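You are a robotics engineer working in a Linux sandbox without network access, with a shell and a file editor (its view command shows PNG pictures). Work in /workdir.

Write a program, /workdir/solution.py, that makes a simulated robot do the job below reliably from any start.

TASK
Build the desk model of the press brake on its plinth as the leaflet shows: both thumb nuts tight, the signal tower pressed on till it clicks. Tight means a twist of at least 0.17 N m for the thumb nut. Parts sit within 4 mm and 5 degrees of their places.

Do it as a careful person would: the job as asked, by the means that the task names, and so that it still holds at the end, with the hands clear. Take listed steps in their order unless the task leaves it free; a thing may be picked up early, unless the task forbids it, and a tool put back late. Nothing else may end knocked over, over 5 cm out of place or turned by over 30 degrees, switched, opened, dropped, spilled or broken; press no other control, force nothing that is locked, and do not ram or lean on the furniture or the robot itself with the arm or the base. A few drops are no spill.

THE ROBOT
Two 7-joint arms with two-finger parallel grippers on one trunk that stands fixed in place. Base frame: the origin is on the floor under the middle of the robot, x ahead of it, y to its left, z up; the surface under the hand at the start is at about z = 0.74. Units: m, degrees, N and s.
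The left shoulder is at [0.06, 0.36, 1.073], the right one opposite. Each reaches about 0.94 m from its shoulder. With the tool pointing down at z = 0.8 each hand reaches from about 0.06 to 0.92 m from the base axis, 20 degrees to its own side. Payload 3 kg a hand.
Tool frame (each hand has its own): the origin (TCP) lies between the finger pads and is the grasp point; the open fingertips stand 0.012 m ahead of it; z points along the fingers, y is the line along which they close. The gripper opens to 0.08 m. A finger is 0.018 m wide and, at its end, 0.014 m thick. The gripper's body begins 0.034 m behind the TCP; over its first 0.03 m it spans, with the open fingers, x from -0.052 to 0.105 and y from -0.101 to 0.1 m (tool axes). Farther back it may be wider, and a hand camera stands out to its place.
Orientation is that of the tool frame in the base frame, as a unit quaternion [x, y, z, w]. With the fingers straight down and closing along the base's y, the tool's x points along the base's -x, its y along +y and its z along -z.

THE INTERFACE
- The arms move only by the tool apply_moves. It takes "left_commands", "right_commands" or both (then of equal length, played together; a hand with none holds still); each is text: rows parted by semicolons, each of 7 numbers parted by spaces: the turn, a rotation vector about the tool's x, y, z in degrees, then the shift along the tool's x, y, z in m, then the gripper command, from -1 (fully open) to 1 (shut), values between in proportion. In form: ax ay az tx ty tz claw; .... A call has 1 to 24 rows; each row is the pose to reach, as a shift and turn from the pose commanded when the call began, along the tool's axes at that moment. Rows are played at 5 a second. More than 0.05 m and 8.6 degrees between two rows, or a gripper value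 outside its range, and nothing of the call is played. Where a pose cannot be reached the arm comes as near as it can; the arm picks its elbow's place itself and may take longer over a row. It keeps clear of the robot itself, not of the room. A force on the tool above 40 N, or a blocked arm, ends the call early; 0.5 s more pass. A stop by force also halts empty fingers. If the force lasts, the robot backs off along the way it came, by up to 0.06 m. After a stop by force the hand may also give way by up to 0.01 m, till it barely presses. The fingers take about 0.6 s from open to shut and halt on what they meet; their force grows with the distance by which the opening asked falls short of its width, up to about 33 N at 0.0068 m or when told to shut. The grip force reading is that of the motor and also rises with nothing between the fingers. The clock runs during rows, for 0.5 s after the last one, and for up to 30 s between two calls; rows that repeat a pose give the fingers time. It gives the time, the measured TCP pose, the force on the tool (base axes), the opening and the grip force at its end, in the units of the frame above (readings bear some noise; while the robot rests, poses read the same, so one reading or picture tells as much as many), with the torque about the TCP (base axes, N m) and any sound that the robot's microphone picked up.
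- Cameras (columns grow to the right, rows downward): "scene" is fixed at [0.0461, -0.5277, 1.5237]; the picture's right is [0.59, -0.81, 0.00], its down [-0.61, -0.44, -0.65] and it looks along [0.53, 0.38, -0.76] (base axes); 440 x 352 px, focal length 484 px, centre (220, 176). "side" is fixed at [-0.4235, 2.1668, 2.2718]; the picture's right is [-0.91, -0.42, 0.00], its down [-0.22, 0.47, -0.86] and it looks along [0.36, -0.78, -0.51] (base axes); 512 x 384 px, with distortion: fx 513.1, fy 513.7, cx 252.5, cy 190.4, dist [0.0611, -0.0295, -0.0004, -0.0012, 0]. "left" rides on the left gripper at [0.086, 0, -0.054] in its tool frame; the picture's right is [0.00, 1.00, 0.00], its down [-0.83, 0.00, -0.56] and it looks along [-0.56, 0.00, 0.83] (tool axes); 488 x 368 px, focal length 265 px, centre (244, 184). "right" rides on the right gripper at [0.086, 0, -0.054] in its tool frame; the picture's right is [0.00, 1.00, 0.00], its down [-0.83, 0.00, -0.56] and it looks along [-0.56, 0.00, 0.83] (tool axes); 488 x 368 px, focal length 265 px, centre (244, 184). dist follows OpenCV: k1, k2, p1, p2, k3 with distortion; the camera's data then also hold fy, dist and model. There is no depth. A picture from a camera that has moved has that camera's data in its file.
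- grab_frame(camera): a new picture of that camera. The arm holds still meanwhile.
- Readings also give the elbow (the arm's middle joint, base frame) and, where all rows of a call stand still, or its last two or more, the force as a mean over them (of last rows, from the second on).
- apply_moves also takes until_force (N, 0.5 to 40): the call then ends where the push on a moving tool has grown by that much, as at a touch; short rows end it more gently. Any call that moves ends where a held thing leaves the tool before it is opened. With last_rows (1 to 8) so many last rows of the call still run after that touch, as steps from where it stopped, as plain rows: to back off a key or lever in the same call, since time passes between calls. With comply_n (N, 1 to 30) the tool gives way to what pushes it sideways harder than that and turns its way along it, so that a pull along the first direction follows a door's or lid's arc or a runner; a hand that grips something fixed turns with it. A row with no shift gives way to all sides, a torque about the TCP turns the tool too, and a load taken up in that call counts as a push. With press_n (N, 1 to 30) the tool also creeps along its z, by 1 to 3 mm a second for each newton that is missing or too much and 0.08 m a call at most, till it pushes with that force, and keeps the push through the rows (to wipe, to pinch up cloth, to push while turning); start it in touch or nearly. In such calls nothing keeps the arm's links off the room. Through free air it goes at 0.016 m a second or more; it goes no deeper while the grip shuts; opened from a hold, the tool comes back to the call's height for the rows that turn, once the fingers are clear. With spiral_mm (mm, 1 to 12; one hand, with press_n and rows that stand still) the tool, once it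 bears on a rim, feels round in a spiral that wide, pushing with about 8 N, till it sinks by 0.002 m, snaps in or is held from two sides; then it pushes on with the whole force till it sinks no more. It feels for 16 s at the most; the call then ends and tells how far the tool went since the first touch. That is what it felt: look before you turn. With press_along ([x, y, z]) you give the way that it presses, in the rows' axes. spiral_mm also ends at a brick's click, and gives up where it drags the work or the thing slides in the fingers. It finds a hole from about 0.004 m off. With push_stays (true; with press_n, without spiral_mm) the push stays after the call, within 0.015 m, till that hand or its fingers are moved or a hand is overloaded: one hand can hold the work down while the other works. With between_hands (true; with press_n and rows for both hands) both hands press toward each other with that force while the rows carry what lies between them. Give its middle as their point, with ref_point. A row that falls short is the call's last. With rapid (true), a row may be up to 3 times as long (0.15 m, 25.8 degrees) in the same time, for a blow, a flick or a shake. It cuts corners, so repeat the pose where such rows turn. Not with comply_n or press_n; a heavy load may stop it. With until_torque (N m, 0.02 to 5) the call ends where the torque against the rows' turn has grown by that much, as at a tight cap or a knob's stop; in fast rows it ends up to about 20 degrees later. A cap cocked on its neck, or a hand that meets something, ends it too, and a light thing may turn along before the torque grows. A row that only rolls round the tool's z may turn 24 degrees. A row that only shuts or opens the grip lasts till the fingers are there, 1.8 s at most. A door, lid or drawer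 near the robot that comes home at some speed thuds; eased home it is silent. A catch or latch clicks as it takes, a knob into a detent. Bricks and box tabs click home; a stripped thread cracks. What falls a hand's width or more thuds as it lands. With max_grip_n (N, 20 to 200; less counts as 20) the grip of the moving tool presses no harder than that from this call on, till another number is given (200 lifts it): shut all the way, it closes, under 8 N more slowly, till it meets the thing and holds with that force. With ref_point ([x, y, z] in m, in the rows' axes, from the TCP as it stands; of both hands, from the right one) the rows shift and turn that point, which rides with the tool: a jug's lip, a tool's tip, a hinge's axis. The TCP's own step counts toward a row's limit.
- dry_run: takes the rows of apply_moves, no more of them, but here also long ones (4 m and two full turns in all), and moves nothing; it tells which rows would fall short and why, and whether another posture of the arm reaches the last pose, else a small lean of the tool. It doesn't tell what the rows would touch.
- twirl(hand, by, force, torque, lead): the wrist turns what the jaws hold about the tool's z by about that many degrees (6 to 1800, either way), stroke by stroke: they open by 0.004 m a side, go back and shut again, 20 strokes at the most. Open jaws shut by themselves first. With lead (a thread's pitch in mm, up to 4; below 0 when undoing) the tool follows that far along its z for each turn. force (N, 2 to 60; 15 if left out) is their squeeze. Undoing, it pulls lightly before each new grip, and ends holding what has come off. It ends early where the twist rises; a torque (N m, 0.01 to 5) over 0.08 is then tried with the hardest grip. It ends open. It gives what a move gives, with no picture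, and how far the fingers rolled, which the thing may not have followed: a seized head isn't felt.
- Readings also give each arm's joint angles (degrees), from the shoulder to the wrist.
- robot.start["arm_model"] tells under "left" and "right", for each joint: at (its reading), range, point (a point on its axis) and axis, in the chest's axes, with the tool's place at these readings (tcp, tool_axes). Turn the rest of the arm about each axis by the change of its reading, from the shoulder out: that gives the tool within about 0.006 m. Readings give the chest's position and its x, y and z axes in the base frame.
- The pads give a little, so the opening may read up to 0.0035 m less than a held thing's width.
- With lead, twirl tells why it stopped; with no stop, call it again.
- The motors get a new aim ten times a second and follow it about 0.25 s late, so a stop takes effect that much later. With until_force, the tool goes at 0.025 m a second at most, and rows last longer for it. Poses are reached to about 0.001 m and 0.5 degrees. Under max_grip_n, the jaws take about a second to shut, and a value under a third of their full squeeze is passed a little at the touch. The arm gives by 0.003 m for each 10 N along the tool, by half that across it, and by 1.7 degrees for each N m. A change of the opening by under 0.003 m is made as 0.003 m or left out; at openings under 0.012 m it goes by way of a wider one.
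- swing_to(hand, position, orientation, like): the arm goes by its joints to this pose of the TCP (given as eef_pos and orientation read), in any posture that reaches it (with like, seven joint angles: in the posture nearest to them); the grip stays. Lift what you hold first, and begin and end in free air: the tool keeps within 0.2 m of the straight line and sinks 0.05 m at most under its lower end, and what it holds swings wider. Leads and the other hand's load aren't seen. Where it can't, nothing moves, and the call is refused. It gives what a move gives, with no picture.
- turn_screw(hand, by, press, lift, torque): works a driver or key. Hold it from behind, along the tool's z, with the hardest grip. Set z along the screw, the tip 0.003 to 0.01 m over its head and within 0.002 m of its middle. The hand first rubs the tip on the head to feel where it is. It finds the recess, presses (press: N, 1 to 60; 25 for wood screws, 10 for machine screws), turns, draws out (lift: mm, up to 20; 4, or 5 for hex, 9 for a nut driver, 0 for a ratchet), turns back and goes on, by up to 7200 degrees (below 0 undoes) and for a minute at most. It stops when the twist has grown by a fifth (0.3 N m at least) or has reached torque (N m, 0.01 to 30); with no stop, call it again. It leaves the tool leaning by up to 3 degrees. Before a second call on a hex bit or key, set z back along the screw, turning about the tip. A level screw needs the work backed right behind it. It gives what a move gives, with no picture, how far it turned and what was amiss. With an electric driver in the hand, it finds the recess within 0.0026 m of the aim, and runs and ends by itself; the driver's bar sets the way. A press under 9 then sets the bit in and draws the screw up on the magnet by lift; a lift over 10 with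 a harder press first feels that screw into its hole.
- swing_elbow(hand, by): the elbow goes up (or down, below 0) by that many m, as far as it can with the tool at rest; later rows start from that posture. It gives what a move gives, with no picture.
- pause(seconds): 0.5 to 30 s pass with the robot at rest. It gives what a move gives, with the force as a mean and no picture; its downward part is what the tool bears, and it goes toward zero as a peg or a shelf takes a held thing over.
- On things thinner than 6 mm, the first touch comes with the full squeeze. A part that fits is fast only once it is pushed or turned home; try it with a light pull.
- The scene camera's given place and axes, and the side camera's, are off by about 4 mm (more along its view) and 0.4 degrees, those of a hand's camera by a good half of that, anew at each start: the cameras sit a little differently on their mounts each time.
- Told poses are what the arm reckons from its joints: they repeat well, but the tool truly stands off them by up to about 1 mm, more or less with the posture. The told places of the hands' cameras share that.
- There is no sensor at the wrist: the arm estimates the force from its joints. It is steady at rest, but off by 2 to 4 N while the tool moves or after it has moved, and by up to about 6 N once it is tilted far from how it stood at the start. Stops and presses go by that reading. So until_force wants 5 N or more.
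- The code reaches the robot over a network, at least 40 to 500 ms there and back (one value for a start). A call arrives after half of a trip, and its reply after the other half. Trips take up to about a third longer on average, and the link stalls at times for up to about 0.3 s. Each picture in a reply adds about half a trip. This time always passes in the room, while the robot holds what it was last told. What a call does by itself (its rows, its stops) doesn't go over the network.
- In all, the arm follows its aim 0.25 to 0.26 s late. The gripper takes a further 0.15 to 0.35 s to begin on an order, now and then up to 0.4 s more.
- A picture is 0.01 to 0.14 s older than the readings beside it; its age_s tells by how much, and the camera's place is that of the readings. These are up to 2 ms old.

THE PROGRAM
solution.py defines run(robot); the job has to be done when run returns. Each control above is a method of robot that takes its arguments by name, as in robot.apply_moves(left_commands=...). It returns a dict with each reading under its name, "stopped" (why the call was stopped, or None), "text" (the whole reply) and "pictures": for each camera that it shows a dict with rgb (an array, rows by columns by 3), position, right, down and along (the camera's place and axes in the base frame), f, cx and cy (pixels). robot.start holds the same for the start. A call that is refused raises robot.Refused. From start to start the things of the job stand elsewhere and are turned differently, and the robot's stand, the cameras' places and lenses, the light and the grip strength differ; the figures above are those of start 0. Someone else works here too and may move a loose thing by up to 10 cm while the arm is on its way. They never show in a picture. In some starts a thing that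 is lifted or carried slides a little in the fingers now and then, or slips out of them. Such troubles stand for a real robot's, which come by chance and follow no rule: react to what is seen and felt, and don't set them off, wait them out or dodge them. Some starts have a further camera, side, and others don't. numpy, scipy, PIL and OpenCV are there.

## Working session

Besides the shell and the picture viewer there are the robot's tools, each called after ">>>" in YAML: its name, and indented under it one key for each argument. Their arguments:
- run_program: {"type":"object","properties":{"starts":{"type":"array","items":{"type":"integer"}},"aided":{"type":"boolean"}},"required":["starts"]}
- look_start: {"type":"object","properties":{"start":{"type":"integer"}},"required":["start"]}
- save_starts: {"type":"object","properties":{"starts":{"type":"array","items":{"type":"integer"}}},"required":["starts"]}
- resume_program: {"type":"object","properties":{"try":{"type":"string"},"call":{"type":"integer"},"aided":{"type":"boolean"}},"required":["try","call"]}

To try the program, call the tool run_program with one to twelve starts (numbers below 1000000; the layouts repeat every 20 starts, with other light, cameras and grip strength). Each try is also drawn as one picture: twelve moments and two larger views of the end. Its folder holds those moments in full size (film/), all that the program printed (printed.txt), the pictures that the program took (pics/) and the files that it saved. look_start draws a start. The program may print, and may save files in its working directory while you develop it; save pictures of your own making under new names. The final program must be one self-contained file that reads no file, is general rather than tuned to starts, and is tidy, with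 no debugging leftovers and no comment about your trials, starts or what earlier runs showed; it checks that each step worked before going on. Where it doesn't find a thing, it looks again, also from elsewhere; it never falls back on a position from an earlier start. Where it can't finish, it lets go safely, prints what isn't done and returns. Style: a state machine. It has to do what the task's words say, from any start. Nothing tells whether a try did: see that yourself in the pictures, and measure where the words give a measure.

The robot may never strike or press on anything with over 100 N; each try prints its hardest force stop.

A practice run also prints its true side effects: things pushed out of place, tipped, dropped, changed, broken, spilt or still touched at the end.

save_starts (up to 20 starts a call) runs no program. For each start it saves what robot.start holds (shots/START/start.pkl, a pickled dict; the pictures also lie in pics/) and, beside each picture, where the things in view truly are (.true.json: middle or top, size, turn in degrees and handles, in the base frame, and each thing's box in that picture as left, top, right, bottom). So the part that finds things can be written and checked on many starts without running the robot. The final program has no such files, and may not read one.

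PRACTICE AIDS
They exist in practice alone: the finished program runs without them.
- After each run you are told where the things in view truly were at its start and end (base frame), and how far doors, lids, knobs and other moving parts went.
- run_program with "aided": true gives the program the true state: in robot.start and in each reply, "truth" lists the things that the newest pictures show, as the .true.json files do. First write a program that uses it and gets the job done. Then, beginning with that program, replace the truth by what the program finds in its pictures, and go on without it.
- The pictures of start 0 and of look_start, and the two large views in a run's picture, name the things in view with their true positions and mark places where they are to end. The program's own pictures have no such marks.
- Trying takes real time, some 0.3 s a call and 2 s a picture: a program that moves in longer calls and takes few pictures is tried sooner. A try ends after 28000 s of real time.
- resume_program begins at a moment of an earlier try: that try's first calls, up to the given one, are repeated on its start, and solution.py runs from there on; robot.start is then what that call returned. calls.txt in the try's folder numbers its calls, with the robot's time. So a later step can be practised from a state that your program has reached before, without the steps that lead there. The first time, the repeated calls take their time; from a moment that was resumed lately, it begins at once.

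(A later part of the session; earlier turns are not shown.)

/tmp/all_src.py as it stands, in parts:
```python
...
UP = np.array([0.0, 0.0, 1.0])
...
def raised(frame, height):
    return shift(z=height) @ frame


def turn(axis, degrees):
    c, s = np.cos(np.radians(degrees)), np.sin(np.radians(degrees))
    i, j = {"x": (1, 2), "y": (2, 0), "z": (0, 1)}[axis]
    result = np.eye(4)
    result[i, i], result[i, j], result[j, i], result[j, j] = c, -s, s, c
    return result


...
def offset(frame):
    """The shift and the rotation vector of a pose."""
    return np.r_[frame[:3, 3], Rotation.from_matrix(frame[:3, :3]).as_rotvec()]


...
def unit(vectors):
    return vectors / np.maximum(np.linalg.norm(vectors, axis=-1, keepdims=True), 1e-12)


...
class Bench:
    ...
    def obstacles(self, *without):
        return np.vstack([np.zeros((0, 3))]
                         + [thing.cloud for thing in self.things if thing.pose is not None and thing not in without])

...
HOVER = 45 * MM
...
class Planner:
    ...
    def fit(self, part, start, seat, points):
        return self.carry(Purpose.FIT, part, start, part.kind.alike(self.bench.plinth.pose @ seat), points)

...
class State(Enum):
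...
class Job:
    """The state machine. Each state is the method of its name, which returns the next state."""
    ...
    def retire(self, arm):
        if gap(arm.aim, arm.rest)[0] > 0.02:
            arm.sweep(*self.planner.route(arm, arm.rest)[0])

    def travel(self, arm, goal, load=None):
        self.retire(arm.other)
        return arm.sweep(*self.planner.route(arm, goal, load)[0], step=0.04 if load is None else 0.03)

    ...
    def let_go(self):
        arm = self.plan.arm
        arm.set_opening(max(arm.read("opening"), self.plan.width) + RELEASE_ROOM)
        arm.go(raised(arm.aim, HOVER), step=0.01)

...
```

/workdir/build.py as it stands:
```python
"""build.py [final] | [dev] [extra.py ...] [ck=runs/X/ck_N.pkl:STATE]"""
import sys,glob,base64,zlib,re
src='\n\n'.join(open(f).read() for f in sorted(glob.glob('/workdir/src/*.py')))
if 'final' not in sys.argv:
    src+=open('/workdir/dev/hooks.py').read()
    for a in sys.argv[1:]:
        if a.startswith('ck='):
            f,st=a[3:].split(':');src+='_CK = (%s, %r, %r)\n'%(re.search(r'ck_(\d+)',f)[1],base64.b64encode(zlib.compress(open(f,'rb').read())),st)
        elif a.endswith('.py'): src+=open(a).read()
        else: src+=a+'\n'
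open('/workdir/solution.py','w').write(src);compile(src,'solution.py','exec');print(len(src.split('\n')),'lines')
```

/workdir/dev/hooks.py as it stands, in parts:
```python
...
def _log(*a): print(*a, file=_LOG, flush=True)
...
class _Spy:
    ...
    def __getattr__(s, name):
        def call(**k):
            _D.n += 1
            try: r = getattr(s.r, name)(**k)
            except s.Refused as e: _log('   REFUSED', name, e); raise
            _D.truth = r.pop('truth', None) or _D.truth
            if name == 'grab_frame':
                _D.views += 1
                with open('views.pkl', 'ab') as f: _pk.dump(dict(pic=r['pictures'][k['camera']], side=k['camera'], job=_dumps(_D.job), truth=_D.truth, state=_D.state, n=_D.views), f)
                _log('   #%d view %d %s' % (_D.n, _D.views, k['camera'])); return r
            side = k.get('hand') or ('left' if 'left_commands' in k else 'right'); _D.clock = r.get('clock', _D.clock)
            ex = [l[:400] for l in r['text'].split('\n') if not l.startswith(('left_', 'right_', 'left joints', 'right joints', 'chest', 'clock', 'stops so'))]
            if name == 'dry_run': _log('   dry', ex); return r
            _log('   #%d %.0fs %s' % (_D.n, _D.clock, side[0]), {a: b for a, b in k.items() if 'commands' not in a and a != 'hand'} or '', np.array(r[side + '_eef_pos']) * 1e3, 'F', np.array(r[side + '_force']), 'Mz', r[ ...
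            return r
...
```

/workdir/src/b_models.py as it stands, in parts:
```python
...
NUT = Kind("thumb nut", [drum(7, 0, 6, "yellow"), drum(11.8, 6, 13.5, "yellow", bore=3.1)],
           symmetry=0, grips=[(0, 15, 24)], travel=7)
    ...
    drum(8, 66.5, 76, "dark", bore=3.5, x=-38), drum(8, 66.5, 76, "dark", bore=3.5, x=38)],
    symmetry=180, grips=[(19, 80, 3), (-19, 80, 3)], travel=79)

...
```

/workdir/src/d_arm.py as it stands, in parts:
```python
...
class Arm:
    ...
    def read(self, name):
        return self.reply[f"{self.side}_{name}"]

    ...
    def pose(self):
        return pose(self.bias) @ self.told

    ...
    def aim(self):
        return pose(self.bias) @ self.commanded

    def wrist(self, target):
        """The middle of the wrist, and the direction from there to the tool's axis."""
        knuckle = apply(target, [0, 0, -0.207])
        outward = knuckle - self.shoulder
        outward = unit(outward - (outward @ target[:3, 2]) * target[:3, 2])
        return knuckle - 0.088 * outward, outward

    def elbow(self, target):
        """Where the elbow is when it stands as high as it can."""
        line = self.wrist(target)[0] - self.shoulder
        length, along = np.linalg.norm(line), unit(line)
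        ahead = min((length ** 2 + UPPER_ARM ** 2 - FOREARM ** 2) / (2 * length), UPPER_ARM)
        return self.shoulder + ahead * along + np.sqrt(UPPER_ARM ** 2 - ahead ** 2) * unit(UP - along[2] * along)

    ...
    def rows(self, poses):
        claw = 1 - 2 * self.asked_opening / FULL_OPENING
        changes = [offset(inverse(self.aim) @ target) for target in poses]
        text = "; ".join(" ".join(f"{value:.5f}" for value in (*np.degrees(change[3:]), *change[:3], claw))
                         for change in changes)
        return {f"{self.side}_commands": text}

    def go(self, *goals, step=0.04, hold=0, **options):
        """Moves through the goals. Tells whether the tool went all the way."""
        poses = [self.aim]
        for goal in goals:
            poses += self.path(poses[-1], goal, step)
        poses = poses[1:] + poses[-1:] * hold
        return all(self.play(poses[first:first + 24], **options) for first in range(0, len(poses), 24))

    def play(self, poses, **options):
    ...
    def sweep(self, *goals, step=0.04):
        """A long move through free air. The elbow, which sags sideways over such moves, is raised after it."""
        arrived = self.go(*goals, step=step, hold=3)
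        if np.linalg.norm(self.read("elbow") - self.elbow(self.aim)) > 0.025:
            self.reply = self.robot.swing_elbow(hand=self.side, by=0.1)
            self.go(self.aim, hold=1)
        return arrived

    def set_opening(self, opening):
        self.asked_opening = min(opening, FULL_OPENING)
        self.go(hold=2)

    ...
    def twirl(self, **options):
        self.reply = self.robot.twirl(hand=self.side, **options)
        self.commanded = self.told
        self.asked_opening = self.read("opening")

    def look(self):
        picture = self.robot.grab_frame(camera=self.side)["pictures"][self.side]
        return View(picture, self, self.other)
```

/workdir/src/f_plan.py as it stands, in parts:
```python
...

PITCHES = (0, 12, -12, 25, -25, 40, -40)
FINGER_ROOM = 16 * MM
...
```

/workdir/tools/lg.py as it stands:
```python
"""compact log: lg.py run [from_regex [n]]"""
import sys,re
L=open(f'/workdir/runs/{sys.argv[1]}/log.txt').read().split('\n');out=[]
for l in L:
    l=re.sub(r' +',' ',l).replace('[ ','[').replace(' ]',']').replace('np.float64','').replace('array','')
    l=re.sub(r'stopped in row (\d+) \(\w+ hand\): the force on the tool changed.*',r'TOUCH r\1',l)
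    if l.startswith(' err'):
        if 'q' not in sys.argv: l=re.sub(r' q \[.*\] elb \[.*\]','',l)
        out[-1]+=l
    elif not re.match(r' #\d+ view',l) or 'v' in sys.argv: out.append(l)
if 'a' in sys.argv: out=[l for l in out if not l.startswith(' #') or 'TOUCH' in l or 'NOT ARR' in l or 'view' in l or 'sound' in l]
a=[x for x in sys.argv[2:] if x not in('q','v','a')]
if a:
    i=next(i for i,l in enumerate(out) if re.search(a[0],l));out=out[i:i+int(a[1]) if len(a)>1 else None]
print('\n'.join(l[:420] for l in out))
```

```bash
cd /workdir; python tools/lg.py 013_start41 "APPROACH FIT bed" 22 v a; echo; python tools/lg.py 013_start30 "APPROACH FIT thumb" 42 v;  python tools/lg.py 013_start30 "INSERT signal" 30 v
```

```text
APPROACH FIT bed right cost 0.3 pitch 0 grip [0. 0. 27.] @104 t=205 cpu=27
 #110 view 30 right
 align rack of plates 4 [0.08 0.04 -0. 0. 0. -0.02] e 0.66 c 0.22 
SEARCH rack of plates @110 t=220 cpu=28
 #116 view 31 left
 #120 view 32 left
 align rack of plates 4 [-0.69 -0.23 -0. 0. 0. -0.2] e 0.70 c 0.90 
CHOOSE @120 t=240 cpu=28
APPROACH FIT bed left cost 0.3 pitch 0 grip [0. 0. 27.] @120 t=240 cpu=28
 #122 view 33 left
 align rack of plates 4 [-1.41 0.4 0. 0. 0. 0.08] e 0.61 c 0.33 
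SEARCH rack of plates @122 t=246 cpu=29
 #124 view 34 left
 #128 view 35 left
 align rack of plates 4 [0.07 0.05 -0. 0. 0. -0.03] e 0.71 c 0.86 
CHOOSE @128 t=256 cpu=29
APPROACH FIT bed left cost 0.3 pitch 0 grip [0. 0. 27.] @128 t=256 cpu=29
 #130 view 36 left
 align rack of plates 4 [0.99 0.05 0. 0. 0. 0.33] e 0.68 c 0.38 
SEARCH rack of plates @130 t=262 cpu=29
 #132 view 37 left
 #136 view 38 left

APPROACH FIT thumb nut right cost 3.1 pitch 0 grip [0. 0. 15.] @284 t=660 cpu=55
 #285 666s r [442.8 -230.3 801.9] F [0.8 -1.4 1.2] Mz 0.08 o 39.6 err [-0.43 -1.05 1.2] 
 #286 view 73 right
 align thumb nut 1 [0.05 -0.34 0. 0. 0. -0.] e 0.69 c 0.94 truth-est [-0.89 1.33 0.25] yaw 0 tilt 0
GRASP thumb nut @286 t=666 cpu=55
 #287 670s r {'until_force': 10} [443.2 -229.3 756.] F [1. -0.6 0.9] Mz 0.01 o 39.6 err [-0.08 0.29 0.3] 
 #288 671s r [443.2 -229.3 755.9] F [1.1 -0.6 0.7] Mz 0.0 o 23.1 err [-0.06 0.21 0.12] 
 #289 674s r [443. -229.9 800.9] F [0.3 -1.1 -0.9] Mz -0.18 o 23.1 err [-0.25 -0.44 0.09] 
CARRY thumb nut @289 t=674 cpu=55
 #290 679s r [667.9 48.7 930.6] F [1.1 -1.2 0.1] Mz 0.03 o 23.1 err [-0.39 -0.39 1.69] 
 #291 682s l [470.1 162.5 1112.8] F [-1.5 0.1 3.4] Mz 0.18 o 79.5 err [-0.74 0.42 0.64] 
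AIM thumb nut @291 t=682 cpu=55
 #292 view 74 right
 #293 view 75 left
 align plinth 11 [0.06 0.24 0. 0. 0. 0.15] e 0.70 c 0.84 truth-est [-0.96 -0.41 0.] yaw -0 tilt 0
 align plinth 11 [0.46 -0.18 0.14 0. 0. -0.02] e 0.73 c 0.81 truth-est [-1.41 -0.23 -0.14] yaw -0 tilt 0
 align plinth 11 [-0.5 0.04 0.14 0. 0. 0.02] e 0.69 c 0.91 truth-est [-0.91 -0.27 -0.27] yaw -0 tilt 0
 align top cover 1 [0.01 -0.02 0. -0.14 0. 0.] e 0.69 c 0.91 truth-est [-0.77 0.17 -0.77] yaw -0 tilt 0
 align side frame 1 [0.24 -0.06 0. 0. 0. -0.] e 0.83 c 0.71 truth-est [-0.5 0.31 -0.77] yaw -0 tilt 0
 align side frame 1 [0.11 0.02 0. 0.02 -0. 0.] e 0.75 c 0.91 truth-est [0.2 0.22 -0.77] yaw -0 tilt 0
 align thumb nut 1 [0.28 -0.24 0.02 -0.01 0.01 0.] e 0.64 c 0.90 truth-est [-0.84 0.38 -0.47] yaw 0 tilt 0
 align thumb nut 1 [0.38 -0.08 -0.47 -0.01 2.4 0.] e 0.69 c 0.90 truth-est [-1.23 0.23 -0.03] yaw -0 tilt 0
 align thumb nut 1 [0.03 -0.02 0.01 -0. 0.03 -0.] e 0.68 c 0.90 truth-est [-1.26 0.25 -0.04] yaw -0 tilt 0
INSERT thumb nut @293 t=682 cpu=57
 #294 686s r [668.1 48.8 913.6] F [0.5 -1.7 0.5] Mz 0.15 o 23.1 err [0.04 -0.48 1.44] 
 #295 688s r [668.4 48.8 908.9] F [0.4 -1.1 1.6] Mz 0.12 o 23.1 err [0.34 -0.48 0.74] 
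 #296 691s r {'until_force': 7} [668.6 49.3 903.2] F [0.6 -1.4 1.7] Mz 0.11 o 23.1 TOUCH r9 err [0.54 0.02 7.54] NOT ARRIVED
TIGHTEN thumb nut @296 t=691 cpu=57
 #297 708s r {'press_n': 6, 'spiral_mm': 3} [669.3 50.3 901.8] F [-1.4 -1.7 7.] Mz -0.12 o 22.8 the right tool went since the first touch: [0.0006, 0.0009, -0.0011] err [0.7 1. -1.4] 
 #298 771s r {'by': 900, 'force': 15, 'torque': 0.25, 'lead': 1.0} [669.3 50.7 899.4] F [1.1 -0.4 0.6] Mz -0.16 o 36.9 fingers rolled: 900.0 strokes: 7
 #299 835s r {'by': 900, 'force': 15, 'torque': 0.25, 'lead': 1.0} [667.3 48.1 897.5] F [1. -1.1 -0.2] Mz 0.04 o 35.7 fingers rolled: 900.0 strokes: 7
 #300 874s r {'by': 900, 'force': 15, 'torque': 0.25, 'lead': 1.0} [668.3 48.1 897.2] F [1.3 -0.3 0.2] Mz 0.0 o 35.7 fingers rolled: 417.0 strokes: 5 stopped: the twist at the wrist rose to the torque asked for
INSPECT thumb nut @300 t=874 cpu=57
 #301 876s r [668.3 48.1 897.1] F [1.2 -0.3 0.1] Mz 0.0 o 41.7 err [0. 0. -0.1] 
 #302 878s r [668.4 47.7 942.4] F [1. -1. -0.6] Mz -0.23 o 41.7 err [0.1 -0.4 0.22] 
 #303 view 76 right
 #304 view 77 left
 #305 882s l [439.9 389.2 1110.4] F [1.3 -0.5 2.] Mz -0.02 o 79.5 err [-0.71 -0.05 0.96] 
 #306 883s l {'by': 0.1} [439.9 389.2 1110.3] F [1.4 -0.4 2.] Mz -0.01 o 79.5 left hand out of reach, approached as far as the arm can: row 1
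 #307 884s l [439.9 389.2 1110.3] F [1.3 -0.5 2.] Mz -0.02 o 79.5 err [-0.54 -0.04 0.62] 
 align plinth 11 [0.7 -0.22 0. 0. 0. 0.1] e 0.74 c 0.84 truth-est [-1.61 -0.04 0.] yaw -0 tilt 0
 align plinth 11 [0.28 0.16 0.04 0. 0. -0.11] e 0.74 c 0.77 truth-est [-1.9 -0.2 -0.04] yaw -0 tilt 0
INSERT signal tower @388 t=1240 cpu=72
 #389 1244s r [697.9 -4.5 937.3] F [0.9 0.2 1.3] Mz 0.07 o 12.9 err [-0.15 0.26 -0.25] 
 #390 1246s r [698. -4.6 933.2] F [0.4 0.3 1.5] Mz 0.08 o 12.9 err [-0.05 0.16 -0.35] 
 #391 1249s r {'until_force': 7} [698.1 -4.3 921.9] F [-1.2 -1. 7.6] Mz 0.13 o 12.9 err [0.05 0.46 3.85] 
PRESS signal tower @391 t=1249 cpu=72
 #392 1266s r {'press_n': 26, 'spiral_mm': 3} [697.6 -4.8 921.9] F [3.2 0.6 7.1] Mz -0.09 o 12.9 the right tool went since the first touch: [-0.0007, -0.0006, 0.0] err [-0.46 -0.15 2.89] 
INSPECT signal tower @392 t=1266 cpu=72
 #393 1268s r [697.7 -4.8 921.9] F [1. 0.2 -0.3] Mz -0.07 o 20.1 err [0.1 0. 0.] 
 #394 1270s r [696.4 -4.1 961.7] F [1.6 -0.3 -0.2] Mz -0.11 o 20.1 err [-1.23 0.7 -5.2] NOT ARRIVED
 #395 view 96 right
 #396 view 97 left
 #397 1274s l [440.9 389.3 1109.4] F [-0.7 -3.4 1.6] Mz 0.29 o 79.5 err [0.29 0.05 -0.04] 
 #398 1275s l {'by': 0.1} [441. 389.3 1109.4] F [-0.6 -3.4 1.5] Mz 0.29 o 79.5 left hand out of reach, approached as far as the arm can: row 1
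 #399 1277s l [441. 389.2 1109.4] F [-0.8 -3.3 1.6] Mz 0.28 o 79.5 err [0.31 -0.07 -0.03] 
 align plinth 15 [-0.01 0.12 -0. 0. 0. 0.01] e 0.74 c 0.83 truth-est [-0.75 -0.17 0.] yaw -0 tilt 0
 align plinth 15 [0.15 -0.12 0.18 0. 0. -0.04] e 0.78 c 0.85 truth-est [-0.9 -0.05 -0.18] yaw -0 tilt 0
 align plinth 15 [-0.13 -0.07 0.19 0. 0. 0.04] e 0.72 c 0.89 truth-est [-0.76 0.02 -0.38] yaw -0 tilt 0
 align signal tower 1 [1.27 0.25 0.9 -0.01 0.32 -0.] e 0.83 c 0.89 
 align signal tower 1 [0.17 0.34 2.86 0.19 -0.81 -0.] e 0.87 c 0.86 
CHOOSE @399 t=1277 cpu=74
FINISH @399 t=1277 cpu=74
 #400 1283s r [437.4 -388.9 1109.4] F [0.9 -1. 0.1] Mz 0.01 o 20.1 err [-1.98 0.36 -1.3] 
 #401 1284s r {'by': 0.1} [437.7 -389. 1109.5] F [0.6 -1.7 0.5] Mz -0.07 o 20.1 right hand out of reach, approached as far as the arm can: row 1
 #402 1286s r [437.6 -388.9 1109.7] F [0.5 -1.7 0.5] Mz -0.07 o 20.1 err [-1.28 0.27 -0.68] 
```

View /workdir/runs/013_start30/film.png

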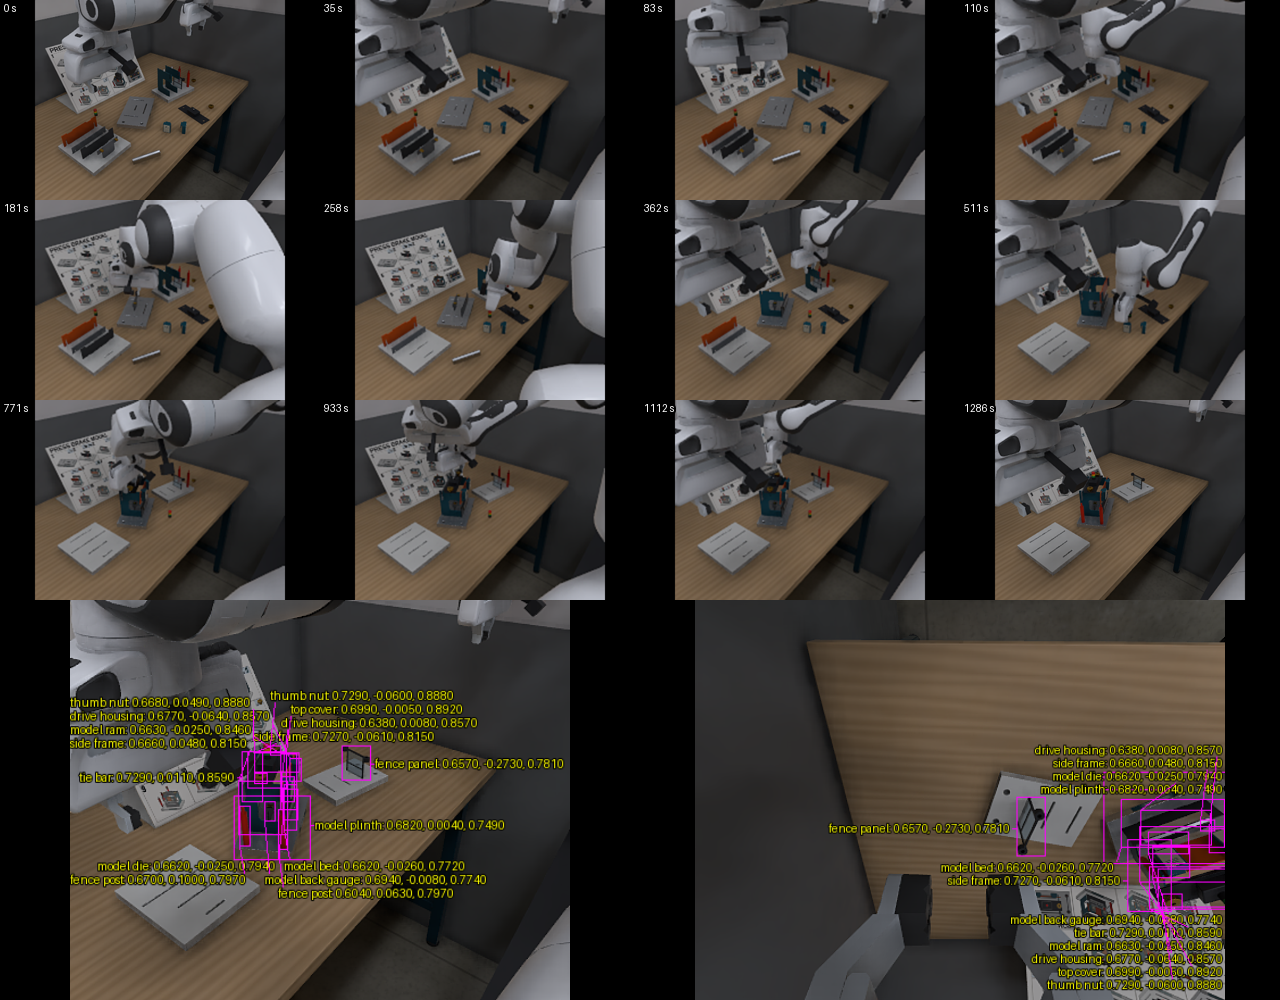

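```bash
cd /workdir && grep -h "fingers rolled\|sound\|click\|since the first" runs/013_start{24,36}/log.txt | cut -c1-260; cat > dev/exp_press.py <<'E'
def _press(self):
    arm = self.plan.arm
    for f in (12, 18, 24, 30):
        arm.go(hold=8, press_n=f)
        _log({k: v for k, v in arm.reply.items() if not k.startswith(('left_', 'right_', 'chest', 'text', 'pict'))})
    self.let_go()
    nut = [p for p in self.bench.parts if p.kind is NUT][0]
    pl = self.planner.fit(nut, nut.pose, nut.seat, self.bench.obstacles(nut)); arm = pl.arm
    arm.asked_opening = 0.04
    self.retire(self.plan.arm.other)
    self.travel(arm, raised(pl.start @ pl.grip, HOVER)); arm.go(pl.start @ pl.grip, step=0.005)
    for t in (0.25, 0.25, 0.35, 0.5, 0.7, 1.0, 2.0):
        arm.twirl(by=200, force=15, torque=t, lead=1.0)
        _log({k: v for k, v in arm.reply.items() if not k.startswith(('left_', 'right_', 'chest', 'text', 'pict'))}, arm.read('grip_force'))
        arm.look(); _log([u for u in _D.truth if 'nut' in u['name']])
    arm.go(raised(arm.aim, HOVER), step=0.01)
    return State.DONE
Job.press = _press
E
python build.py dev/exp_press.py ck=runs/013_start30/ck_391.pkl:PRESS; python tools/vw.py 013_start41 30 33 36 31
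```

```text
   #331 771s r {'press_n': 6, 'spiral_mm': 3} [ 662.2 -103.2  902.5] F [ 2.1 -0.8  7.3] Mz 0.01 o 22.4 the right tool went since the first touch: [-0.0019, 0.0008, 0.0003]
   #332 833s r {'by': 900, 'force': 15, 'torque': 0.25, 'lead': 1.0} [ 663.6 -104.8  900.8] F [ 2.6 -1.9 -0.6] Mz -0.21 o 36.0 fingers rolled: 900.0 strokes: 7
   #333 895s r {'by': 900, 'force': 15, 'torque': 0.25, 'lead': 1.0} [ 664.1 -105.7  900.1] F [ 1.6  0.2 -1.5] Mz -0.25 o 36.0 fingers rolled: 900.0 strokes: 7
   #334 954s r {'by': 900, 'force': 15, 'torque': 0.25, 'lead': 1.0} [ 664.9 -104.7  900.7] F [ 0.4 -0.1 -2.2] Mz -0.05 o 35.7 fingers rolled: 541.0 strokes: 7 stopped: the twist at the wrist rose to the torque asked for
   #354 1010s r {'press_n': 6, 'spiral_mm': 3} [652.7  17.7 902.2] F [2.7 2.  2.2] Mz -0.17 o 22.4 the right tool went since the first touch: [0.0003, -0.0022, -0.0011]
   #355 1072s r {'by': 900, 'force': 15, 'torque': 0.25, 'lead': 1.0} [648.3  16.3 904. ] F [ 0.  -0.6  1.1] Mz -0.1 o 36.0 fingers rolled: 900.0 strokes: 7
   #356 1134s r {'by': 900, 'force': 15, 'torque': 0.25, 'lead': 1.0} [649.1  16.4 906.3] F [-1.3  1.8 -1.6] Mz -0.16 o 36.7 fingers rolled: 900.0 strokes: 7
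   #357 1179s r {'by': 900, 'force': 15, 'torque': 0.25, 'lead': 1.0} [652.2  18.8 905.5] F [-0.4 -0.9 -1.7] Mz -0.08 o 36.0 fingers rolled: 420.0 strokes: 5 stopped: the twist at the wrist rose to the torque asked for
   #421 1339s l {'press_n': 26, 'spiral_mm': 3} [657.  -42.2 920.9] F [-0.2  5.1  8.1] Mz 0.14 o 12.9 the left tool went since the first touch: [-0.0004, -0.0006, 0.0]
   #289 693s r {'press_n': 6, 'spiral_mm': 3} [713.5 -64.4 901.2] F [-0.1 -1.3  4.6] Mz -0.16 o 22.6 the right tool went since the first touch: [0.0012, 0.0003, -0.0002]
   #290 753s r {'by': 900, 'force': 15, 'torque': 0.25, 'lead': 1.0} [714.  -64.9 899.3] F [ 1.7  0.4 -2.3] Mz -0.09 o 35.8 fingers rolled: 900.0 strokes: 7
   #291 813s r {'by': 900, 'force': 15, 'torque': 0.25, 'lead': 1.0} [712.4 -65.3 897.6] F [ 0.8  0.1 -2.8] Mz 0.08 o 35.8 fingers rolled: 900.0 strokes: 7
   #292 874s r {'by': 900, 'force': 15, 'torque': 0.25, 'lead': 1.0} [712.9 -65.3 899. ] F [ 2.   0.9 -1.4] Mz 0.09 o 35.8 fingers rolled: 587.0 strokes: 7 stopped: the twist at the wrist rose to the torque asked for
   #310 929s r {'press_n': 6, 'spiral_mm': 3} [616.8  13.  900.8] F [ 0.  -0.8  6.9] Mz -0.14 o 22.6 the right tool went since the first touch: [-0.0005, 0.0004, -0.0004]
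   #311 990s r {'by': 900, 'force': 15, 'torque': 0.25, 'lead': 1.0} [617.   12.1 900.1] F [ 0.4  0.4 -1.1] Mz -0.04 o 35.8 fingers rolled: 900.0 strokes: 7
   #312 1050s r {'by': 900, 'force': 15, 'torque': 0.25, 'lead': 1.0} [618.2  12.1 898. ] F [ 2.1  1.9 -1.6] Mz 0.04 o 35.8 fingers rolled: 900.0 strokes: 7
   #313 1110s r {'by': 900, 'force': 15, 'torque': 0.25, 'lead': 1.0} [618.3  12.  897.8] F [ 0.   1.9 -1.9] Mz 0.09 o 35.8 fingers rolled: 613.0 strokes: 7 stopped: the twist at the wrist rose to the torque asked for
   #375 1255s l {'press_n': 26, 'spiral_mm': 3} [664.4 -26.8 920.6] F [ 0.5 -0.8  0.7] Mz -0.05 o 13.2 the left tool went since the first touch: [-0.0006, 0.0, -0.0061] heard: snap stopped in row 4 (left hand): it sank and bears again, or is held from two side
1560 lines
```

>>> resume_program:
  try: "013_start30"
  call: 391
  aided: true

```text
start 30: the program ran to its end; ended at 1433 s after 26 calls; force stops 0; side effects: none; picture: runs/014_start30/film.png
truly, at the start (base frame, m): model plinth middle [0.682, 0.004, 0.749], turned -61.0 degrees; model bed middle [0.635, 0.255, 0.772], turned -90.0 degrees; model die middle [0.478, 0.182, 0.748], turned 62.0 degrees; model back gauge middle [0.578, 0.255, 0.774], turned -90.0 degrees; side frame middle [0.668, -0.177, 0.815], turned -102.0 degrees; side frame middle [0.657, -0.226, 0.815], turned -102.0 degrees; tie bar middle [0.685, 0.255, 0.762], turned -90.0 degrees; model ram middle [0.734, 0.255, 0.775], turned -90.0 degrees; drive housing middle [0.507, 0.021, 0.76], turned -161.0 degrees; drive housing middle [0.456, -0.014, 0.76], turned -64.0 degrees; top cover middle [0.482, -0.139, 0.754], turned 166.0 degrees; fence post middle [0.616, -0.308, 0.796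], turned -102.0 degrees; fence post middle [0.679, -0.321, 0.796], turned -102.0 degrees; fence panel middle [0.656, -0.274, 0.781], turned -102.0 degrees; thumb nut middle [0.443, -0.229, 0.747], turned 94.0 degrees; thumb nut middle [0.634, -0.399, 0.747], turned 142.0 degrees
truly, at the end (base frame, m): model plinth middle [0.682, 0.004, 0.749], turned -61.0 degrees; model bed middle [0.662, -0.026, 0.772], turned -61.0 degrees; model die middle [0.662, -0.025, 0.794], turned -60.0 degrees; model back gauge middle [0.694, -0.008, 0.774], turned -61.0 degrees; side frame middle [0.666, 0.048, 0.815], turned -61.0 degrees; side frame middle [0.726, -0.061, 0.815], turned -61.0 degrees; tie bar middle [0.728, 0.011, 0.859], turned -61.0 degrees; model ram middle [0.663, -0.025, 0.846], turned -61.0 degrees; drive housing middle [0.638, 0.008, 0.857], turned -61.0 degrees; drive housing middle [0.677, -0.064, 0.857], turned -61.0 degrees; top cover middle [0.699, -0.005, 0.892], turned 120.0 degrees; fence post middle [0.67, 0.1, 0.797], turned 29.0 degrees; fence post middle [0.604, 0.063, 0.797], turned -121.0 degrees; fence panel middle [0.657, -0.273, 0.781], turned -102.0 degrees; thumb nut middle [0.668, 0.049, 0.888], turned 87.0 degrees; thumb nut middle [0.729, -0.06, 0.888], turned 71.0 degrees
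```

View /workdir/view/v.png

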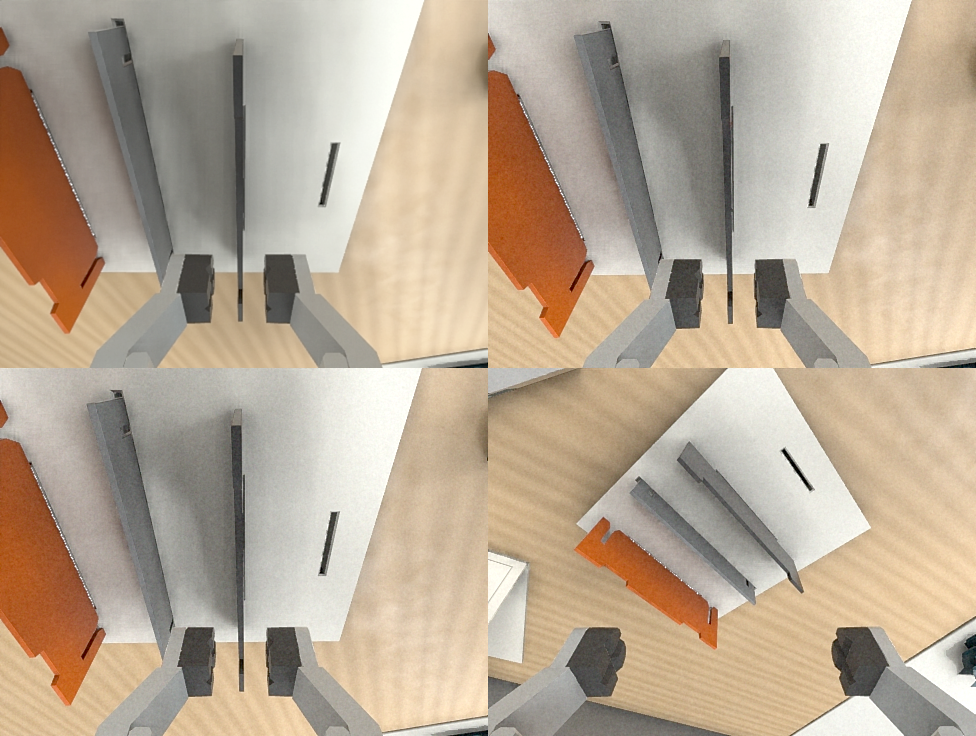

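```bash
cd /workdir; ls -d runs/014*; python tools/lg.py $(basename runs/014*) | cut -c1-330
```

```text
runs/014_start30
 #392 1251s r {'press_n': 12} [698.3 -4.2 921.7] F [-0.2 -0.2 11.9] Mz 0.11 o 12.9 err [0.24 0.45 2.69] 
{'stopped': None, 'clock': 1251.3, "right joints allow a turn about the tool's z of": [100.0, -260.0]}
 #393 1254s r {'press_n': 18} [698.3 -4.2 920.7] F [-2.3 -2. 17.3] Mz 0.01 o 12.9 heard: snap err [-0. 0. -1.] 
{'stopped': None, 'clock': 1253.7, "right joints allow a turn about the tool's z of": [100.0, -260.0], 'heard': 'snap'}
 #394 1256s r {'press_n': 24} [698.4 -4.2 920.6] F [-4.1 -2.9 23.5] Mz -0.03 o 12.9 err [0.1 0. -0.1] 
{'stopped': None, 'clock': 1256.1, "right joints allow a turn about the tool's z of": [100.0, -260.0]}
 #395 1258s r {'press_n': 30} [698.7 -4. 920.5] F [-5.9 -4.2 29.9] Mz -0.05 o 12.9 err [0.3 0.2 -0.1] 
{'stopped': None, 'clock': 1258.5, "right joints allow a turn about the tool's z of": [100.0, -260.0]}
 #396 1261s r [698.5 -4.2 920.5] F [2. 0.2 0.8] Mz -0.07 o 20.1 err [-0.2 -0.2 0.] 
 #397 1263s r [698.4 -4.7 947.8] F [1.4 -0.7 -2.1] Mz -0.22 o 20.1 err [-0.25 -0.65 -17.7] NOT ARRIVED
 #398 1267s l [441. 389.5 1109.6] F [2.3 -1.6 0.5] Mz 0.19 o 79.5 err [0.39 0.25 0.16] 
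 #399 1268s l {'by': 0.1} [441. 389.5 1109.6] F [2.2 -1.6 0.6] Mz 0.2 o 79.5 left hand out of reach, approached as far as the arm can: row 1
 #400 1269s l [441. 389.5 1109.6] F [2.3 -1.7 0.6] Mz 0.2 o 79.5 err [0.29 0.18 0.12] 
 #401 1272s r [728.8 -58.7 941.4] F [1.3 -1.1 1.3] Mz -0.06 o 39.9 err [0.35 0.5 -0.43] 
 #402 1274s r [727.8 -59.1 896.3] F [-0.2 -1.4 1.7] Mz 0.17 o 39.9 err [-0.65 0.1 -0.53] 
 #403 1294s r {'by': 200, 'force': 15, 'torque': 0.25, 'lead': 1.0} [727.9 -58.9 896.6] F [1.3 -0.8 0.1] Mz -0.08 o 36.9 fingers rolled: 200.0 strokes: 2
{'stopped': None, 'clock': 1294.3, 'fingers rolled': 200.0, 'strokes': 2} 0.1
[{'name': 'thumb nut', 'centre': [0.669, 0.049, 0.888], 'size': [0.024, 0.024, 0.014], 'yaw': 87.0, 'tilt': 0, 'foot_top_z': [0.881, 0.895]}, {'name': 'thumb nut', 'centre': [0.729, -0.06, 0.888], 'size': [0.024, 0.024, 0.014], 'yaw': 74.0, 'tilt': 0, 'foot_top_z': [0.881, 0.895]}]
 #405 1326s r {'by': 200, 'force': 15, 'torque': 0.25, 'lead': 1.0} [728.2 -59.5 896.8] F [0.7 -0.3 -0.5] Mz -0.03 o 36.3 fingers rolled: 200.0 strokes: 3
{'stopped': None, 'clock': 1325.5, 'fingers rolled': 200.0, 'strokes': 3} 0.1
[{'name': 'thumb nut', 'centre': [0.668, 0.049, 0.888], 'size': [0.024, 0.024, 0.014], 'yaw': 87.0, 'tilt': 0, 'foot_top_z': [0.881, 0.895]}, {'name': 'thumb nut', 'centre': [0.729, -0.06, 0.888], 'size': [0.024, 0.024, 0.014], 'yaw': 73.0, 'tilt': 0, 'foot_top_z': [0.881, 0.895]}]
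 #407 1348s r {'by': 200, 'force': 15, 'torque': 0.35, 'lead': 1.0} [728.1 -59.1 896.8] F [2.2 -0.2 -0.6] Mz -0.03 o 36.3 fingers rolled: 200.0 strokes: 3
{'stopped': None, 'clock': 1347.7, 'fingers rolled': 200.0, 'strokes': 3} 0.1
[{'name': 'thumb nut', 'centre': [0.669, 0.049, 0.888], 'size': [0.024, 0.024, 0.014], 'yaw': 87.0, 'tilt': 0, 'foot_top_z': [0.881, 0.895]}, {'name': 'thumb nut', 'centre': [0.729, -0.06, 0.888], 'size': [0.024, 0.024, 0.014], 'yaw': 72.0, 'tilt': 0, 'foot_top_z': [0.881, 0.895]}]
 #409 1367s r {'by': 200, 'force': 15, 'torque': 0.5, 'lead': 1.0} [727.5 -60. 896.5] F [1.2 0.1 -0.4] Mz -0.12 o 36.9 fingers rolled: 200.0 strokes: 2
{'stopped': None, 'clock': 1367.0, 'fingers rolled': 200.0, 'strokes': 2} 0.0
[{'name': 'thumb nut', 'centre': [0.669, 0.049, 0.888], 'size': [0.024, 0.024, 0.014], 'yaw': 87.0, 'tilt': 0, 'foot_top_z': [0.881, 0.895]}, {'name': 'thumb nut', 'centre': [0.729, -0.06, 0.888], 'size': [0.024, 0.024, 0.014], 'yaw': 72.0, 'tilt': 0, 'foot_top_z': [0.881, 0.895]}]
 #411 1385s r {'by': 200, 'force': 15, 'torque': 0.7, 'lead': 1.0} [728.2 -59.9 896.4] F [1.2 0.7 -0.9] Mz 0.01 o 36.3 fingers rolled: 200.0 strokes: 2
{'stopped': None, 'clock': 1384.8, 'fingers rolled': 200.0, 'strokes': 2} 0.1
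[{'name': 'thumb nut', 'centre': [0.669, 0.049, 0.888], 'size': [0.024, 0.024, 0.014], 'yaw': 87.0, 'tilt': 0, 'foot_top_z': [0.881, 0.895]}, {'name': 'thumb nut', 'centre': [0.729, -0.06, 0.888], 'size': [0.024, 0.024, 0.014], 'yaw': 72.0, 'tilt': 0, 'foot_top_z': [0.881, 0.895]}]
 #413 1403s r {'by': 200, 'force': 15, 'torque': 1.0, 'lead': 1.0} [728.5 -59.1 896.3] F [1.7 -0.5 -0.3] Mz -0.05 o 36.3 fingers rolled: 200.0 strokes: 2
{'stopped': None, 'clock': 1402.7, 'fingers rolled': 200.0, 'strokes': 2} 0.0
[{'name': 'thumb nut', 'centre': [0.668, 0.049, 0.888], 'size': [0.024, 0.024, 0.014], 'yaw': 87.0, 'tilt': 0, 'foot_top_z': [0.881, 0.895]}, {'name': 'thumb nut', 'centre': [0.729, -0.06, 0.888], 'size': [0.024, 0.024, 0.014], 'yaw': 71.0, 'tilt': 0, 'foot_top_z': [0.881, 0.895]}]
 #415 1431s r {'by': 200, 'force': 15, 'torque': 2.0, 'lead': 1.0} [728.6 -59.7 896.] F [1.7 0.1 0.6] Mz -0.09 o 36.9 fingers rolled: 200.0 strokes: 3
{'stopped': None, 'clock': 1430.8, 'fingers rolled': 200.0, 'strokes': 3} 0.1
[{'name': 'thumb nut', 'centre': [0.668, 0.049, 0.888], 'size': [0.024, 0.024, 0.014], 'yaw': 87.0, 'tilt': 0, 'foot_top_z': [0.881, 0.895]}, {'name': 'thumb nut', 'centre': [0.729, -0.06, 0.888], 'size': [0.024, 0.024, 0.014], 'yaw': 71.0, 'tilt': 0, 'foot_top_z': [0.881, 0.895]}]
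 #417 1433s r [728.6 -60.2 940.7] F [2.5 1.7 -0.9] Mz -0.13 o 36.9 err [0. -0.5 -0.3] 
```

```bash
cd /workdir && python - <<'E'
p='src/b_models.py';s=open(p).read()
s=s.replace("grips=[(19, 80, 3), (-19, 80, 3)]","grips=[(21, 80, 3), (-21, 80, 3)]")
open(p,'w').write(s)
p='src/f_plan.py';s=open(p).read()
s=s.replace("PITCHES = (0, 12, -12, 25, -25, 40, -40)","PITCHES = (0, 8, -8, 16, -16, 27, -27, 40, -40)")
open(p,'w').write(s)
p='src/d_arm.py';s=open(p).read()
s=s.replace('''        changes = [offset(inverse(self.aim) @ target) for target in poses]
''','''        changes = np.array([offset(inverse(self.aim) @ target) for target in poses])
        changes[:, 5] = np.unwrap(changes[:, 5])
''')
s=s.replace('''        if np.linalg.norm(self.read("elbow") - self.elbow(self.aim)) > 0.025:''','''        sideways = unit(np.cross(self.wrist(self.aim)[0] - self.shoulder, UP))
        if abs((self.read("elbow") - self.shoulder) @ sideways) > 0.03:''')
s=s.replace('''    def set_opening(self, opening):''','''    def roll(self, degrees, position, rate=23.0, **options):
        """Turns the tool about its own axis on its way to a position close by. Tells whether it went all the way."""
        shares = np.linspace(0, 1, int(abs(degrees) / rate) + 2)[1:]
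        return self.play([pose(share * (position - self.aim[:3, 3])) @ self.aim @ turn("z", share * degrees)
                          for share in shares], **options)

    def roll_room(self):
        """How far the last joint can turn the tool back (below 0) and on."""
        return np.array([-140, 140]) + self.sign * (self.read("joint angles")[6] + 45)

    def set_opening(self, opening):''')
open(p,'w').write(s)
p='dev/hooks.py';s=open(p).read()
s=s.replace("'o %.1f' % (r[side + '_opening'] * 1e3)","'o %.1f g %.0f' % (r[side + '_opening'] * 1e3, r[side + '_grip_force'])")
open(p,'w').write(s)
E
cat > dev/exp_press.py <<'E'
def _press(self):
    arm = self.plan.arm
    arm.go(hold=12, press_n=28)
    self.let_go(); self.plan.part.fitted = True; self.plan.part.pose = self.plan.goal
    nut = [p for p in self.bench.parts if p.kind is NUT][0]
    pl = self.planner.fit(nut, nut.pose, nut.seat, self.bench.obstacles(nut)); arm = pl.arm
    arm.asked_opening = 0.031
    self.retire(self.plan.arm.other)
    g = pl.start @ pl.grip; P = g[:3, 3].copy()
    self.travel(arm, raised(g, HOVER)); arm.go(g, step=0.005)
    def see(): arm.look(); _log([(u['yaw'], u['foot_top_z']) for u in _D.truth if 'nut' in u['name']])
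    for k in range(3):
        arm.roll(arm.roll_room()[1], P); arm.set_opening(0.0 if k == 0 else 0.0215); P[2] += 0.00078; arm.roll(arm.roll_room()[0], P); arm.set_opening(0.031)
    see()
    for k in range(4):
        arm.roll(arm.roll_room()[0], P); arm.set_opening(0.0215); P[2] -= 0.00078 * (k < 3); arm.roll(arm.roll_room()[1], P); arm.set_opening(0.031); see()
    arm.roll(arm.roll_room()[0], P)
    for o, t in ((0.020, 0.3), (0, 0.3), (0, 0.45), (0, 0.6), (0, 1.5)):
        arm.set_opening(o); arm.roll(40, P, rate=2, until_torque=t); arm.go(hold=2); arm.set_opening(0.031); see()
    arm.go(raised(arm.aim, HOVER), step=0.01)
    return State.CHOOSE
Job.press = _press
E
python tools/plantest.py 10 1 16; python build.py dev/exp_press.py ck=runs/013_start30/ck_391.pkl:PRESS
```

```text
10 gauge:l bed:l die:l frame:r frame:r ram:l bar:l housi:r housi:l cover:r nut:r(3) nut:r(3) post:r/8 post:r/8 tower:r panel:r/16(6) 2s
1 gauge:l bed:l die:r frame:r frame:r ram:l bar:l housi:l housi:l cover:r nut:r(3) nut:l(3) post:r/8 post:r/8 tower:l panel:r/16(5) 2s
16 gauge:l bed:l die:l frame:r frame:r ram:l bar:l housi:l housi:r/8 cover:r nut:r(3) nut:l(3) post:r/8 post:r tower:l FAIL FENCE PANEL 3s
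1576 lines
```

>>> resume_program:
  try: "013_start30"
  call: 391
  aided: true

```text
start 30: the program ran to its end; ended at 1461 s after 97 calls; force stops 0; side effects: none; picture: runs/015_start30/film.png
truly, at the start (base frame, m): model plinth middle [0.682, 0.004, 0.749], turned -61.0 degrees; model bed middle [0.635, 0.255, 0.772], turned -90.0 degrees; model die middle [0.478, 0.182, 0.748], turned 62.0 degrees; model back gauge middle [0.578, 0.255, 0.774], turned -90.0 degrees; side frame middle [0.668, -0.177, 0.815], turned -102.0 degrees; side frame middle [0.657, -0.226, 0.815], turned -102.0 degrees; tie bar middle [0.685, 0.255, 0.762], turned -90.0 degrees; model ram middle [0.734, 0.255, 0.775], turned -90.0 degrees; drive housing middle [0.507, 0.021, 0.76], turned -161.0 degrees; drive housing middle [0.456, -0.014, 0.76], turned -64.0 degrees; top cover middle [0.482, -0.139, 0.754], turned 166.0 degrees; fence post middle [0.616, -0.308, 0.796], turned -102.0 degrees; fence post middle [0.679, -0.321, 0.796], turned -102.0 degrees; fence panel middle [0.656, -0.274, 0.781], turned -102.0 degrees; thumb nut middle [0.443, -0.229, 0.747], turned 94.0 degrees; thumb nut middle [0.634, -0.399, 0.747], turned 142.0 degrees
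truly, at the end (base frame, m): model plinth middle [0.682, 0.004, 0.749], turned -61.0 degrees; model bed middle [0.662, -0.026, 0.772], turned -61.0 degrees; model die middle [0.662, -0.025, 0.794], turned -60.0 degrees; model back gauge middle [0.694, -0.008, 0.774], turned -61.0 degrees; side frame middle [0.666, 0.047, 0.815], turned -61.0 degrees; side frame middle [0.726, -0.061, 0.815], turned -62.0 degrees; tie bar middle [0.728, 0.011, 0.859], turned -61.0 degrees; model ram middle [0.662, -0.025, 0.846], turned -61.0 degrees; drive housing middle [0.638, 0.007, 0.857], turned -61.0 degrees; drive housing middle [0.677, -0.064, 0.857], turned -61.0 degrees; top cover middle [0.699, -0.005, 0.892], turned 119.0 degrees; fence post middle [0.67, 0.1, 0.797], turned 29.0 degrees; fence post middle [0.604, 0.063, 0.797], turned -121.0 degrees; fence panel middle [0.637, 0.082, 0.806], turned -61.0 degrees; thumb nut middle [0.669, 0.049, 0.888], turned 87.0 degrees; thumb nut middle [0.729, -0.06, 0.888], turned 63.0 degrees
The model is built.
```

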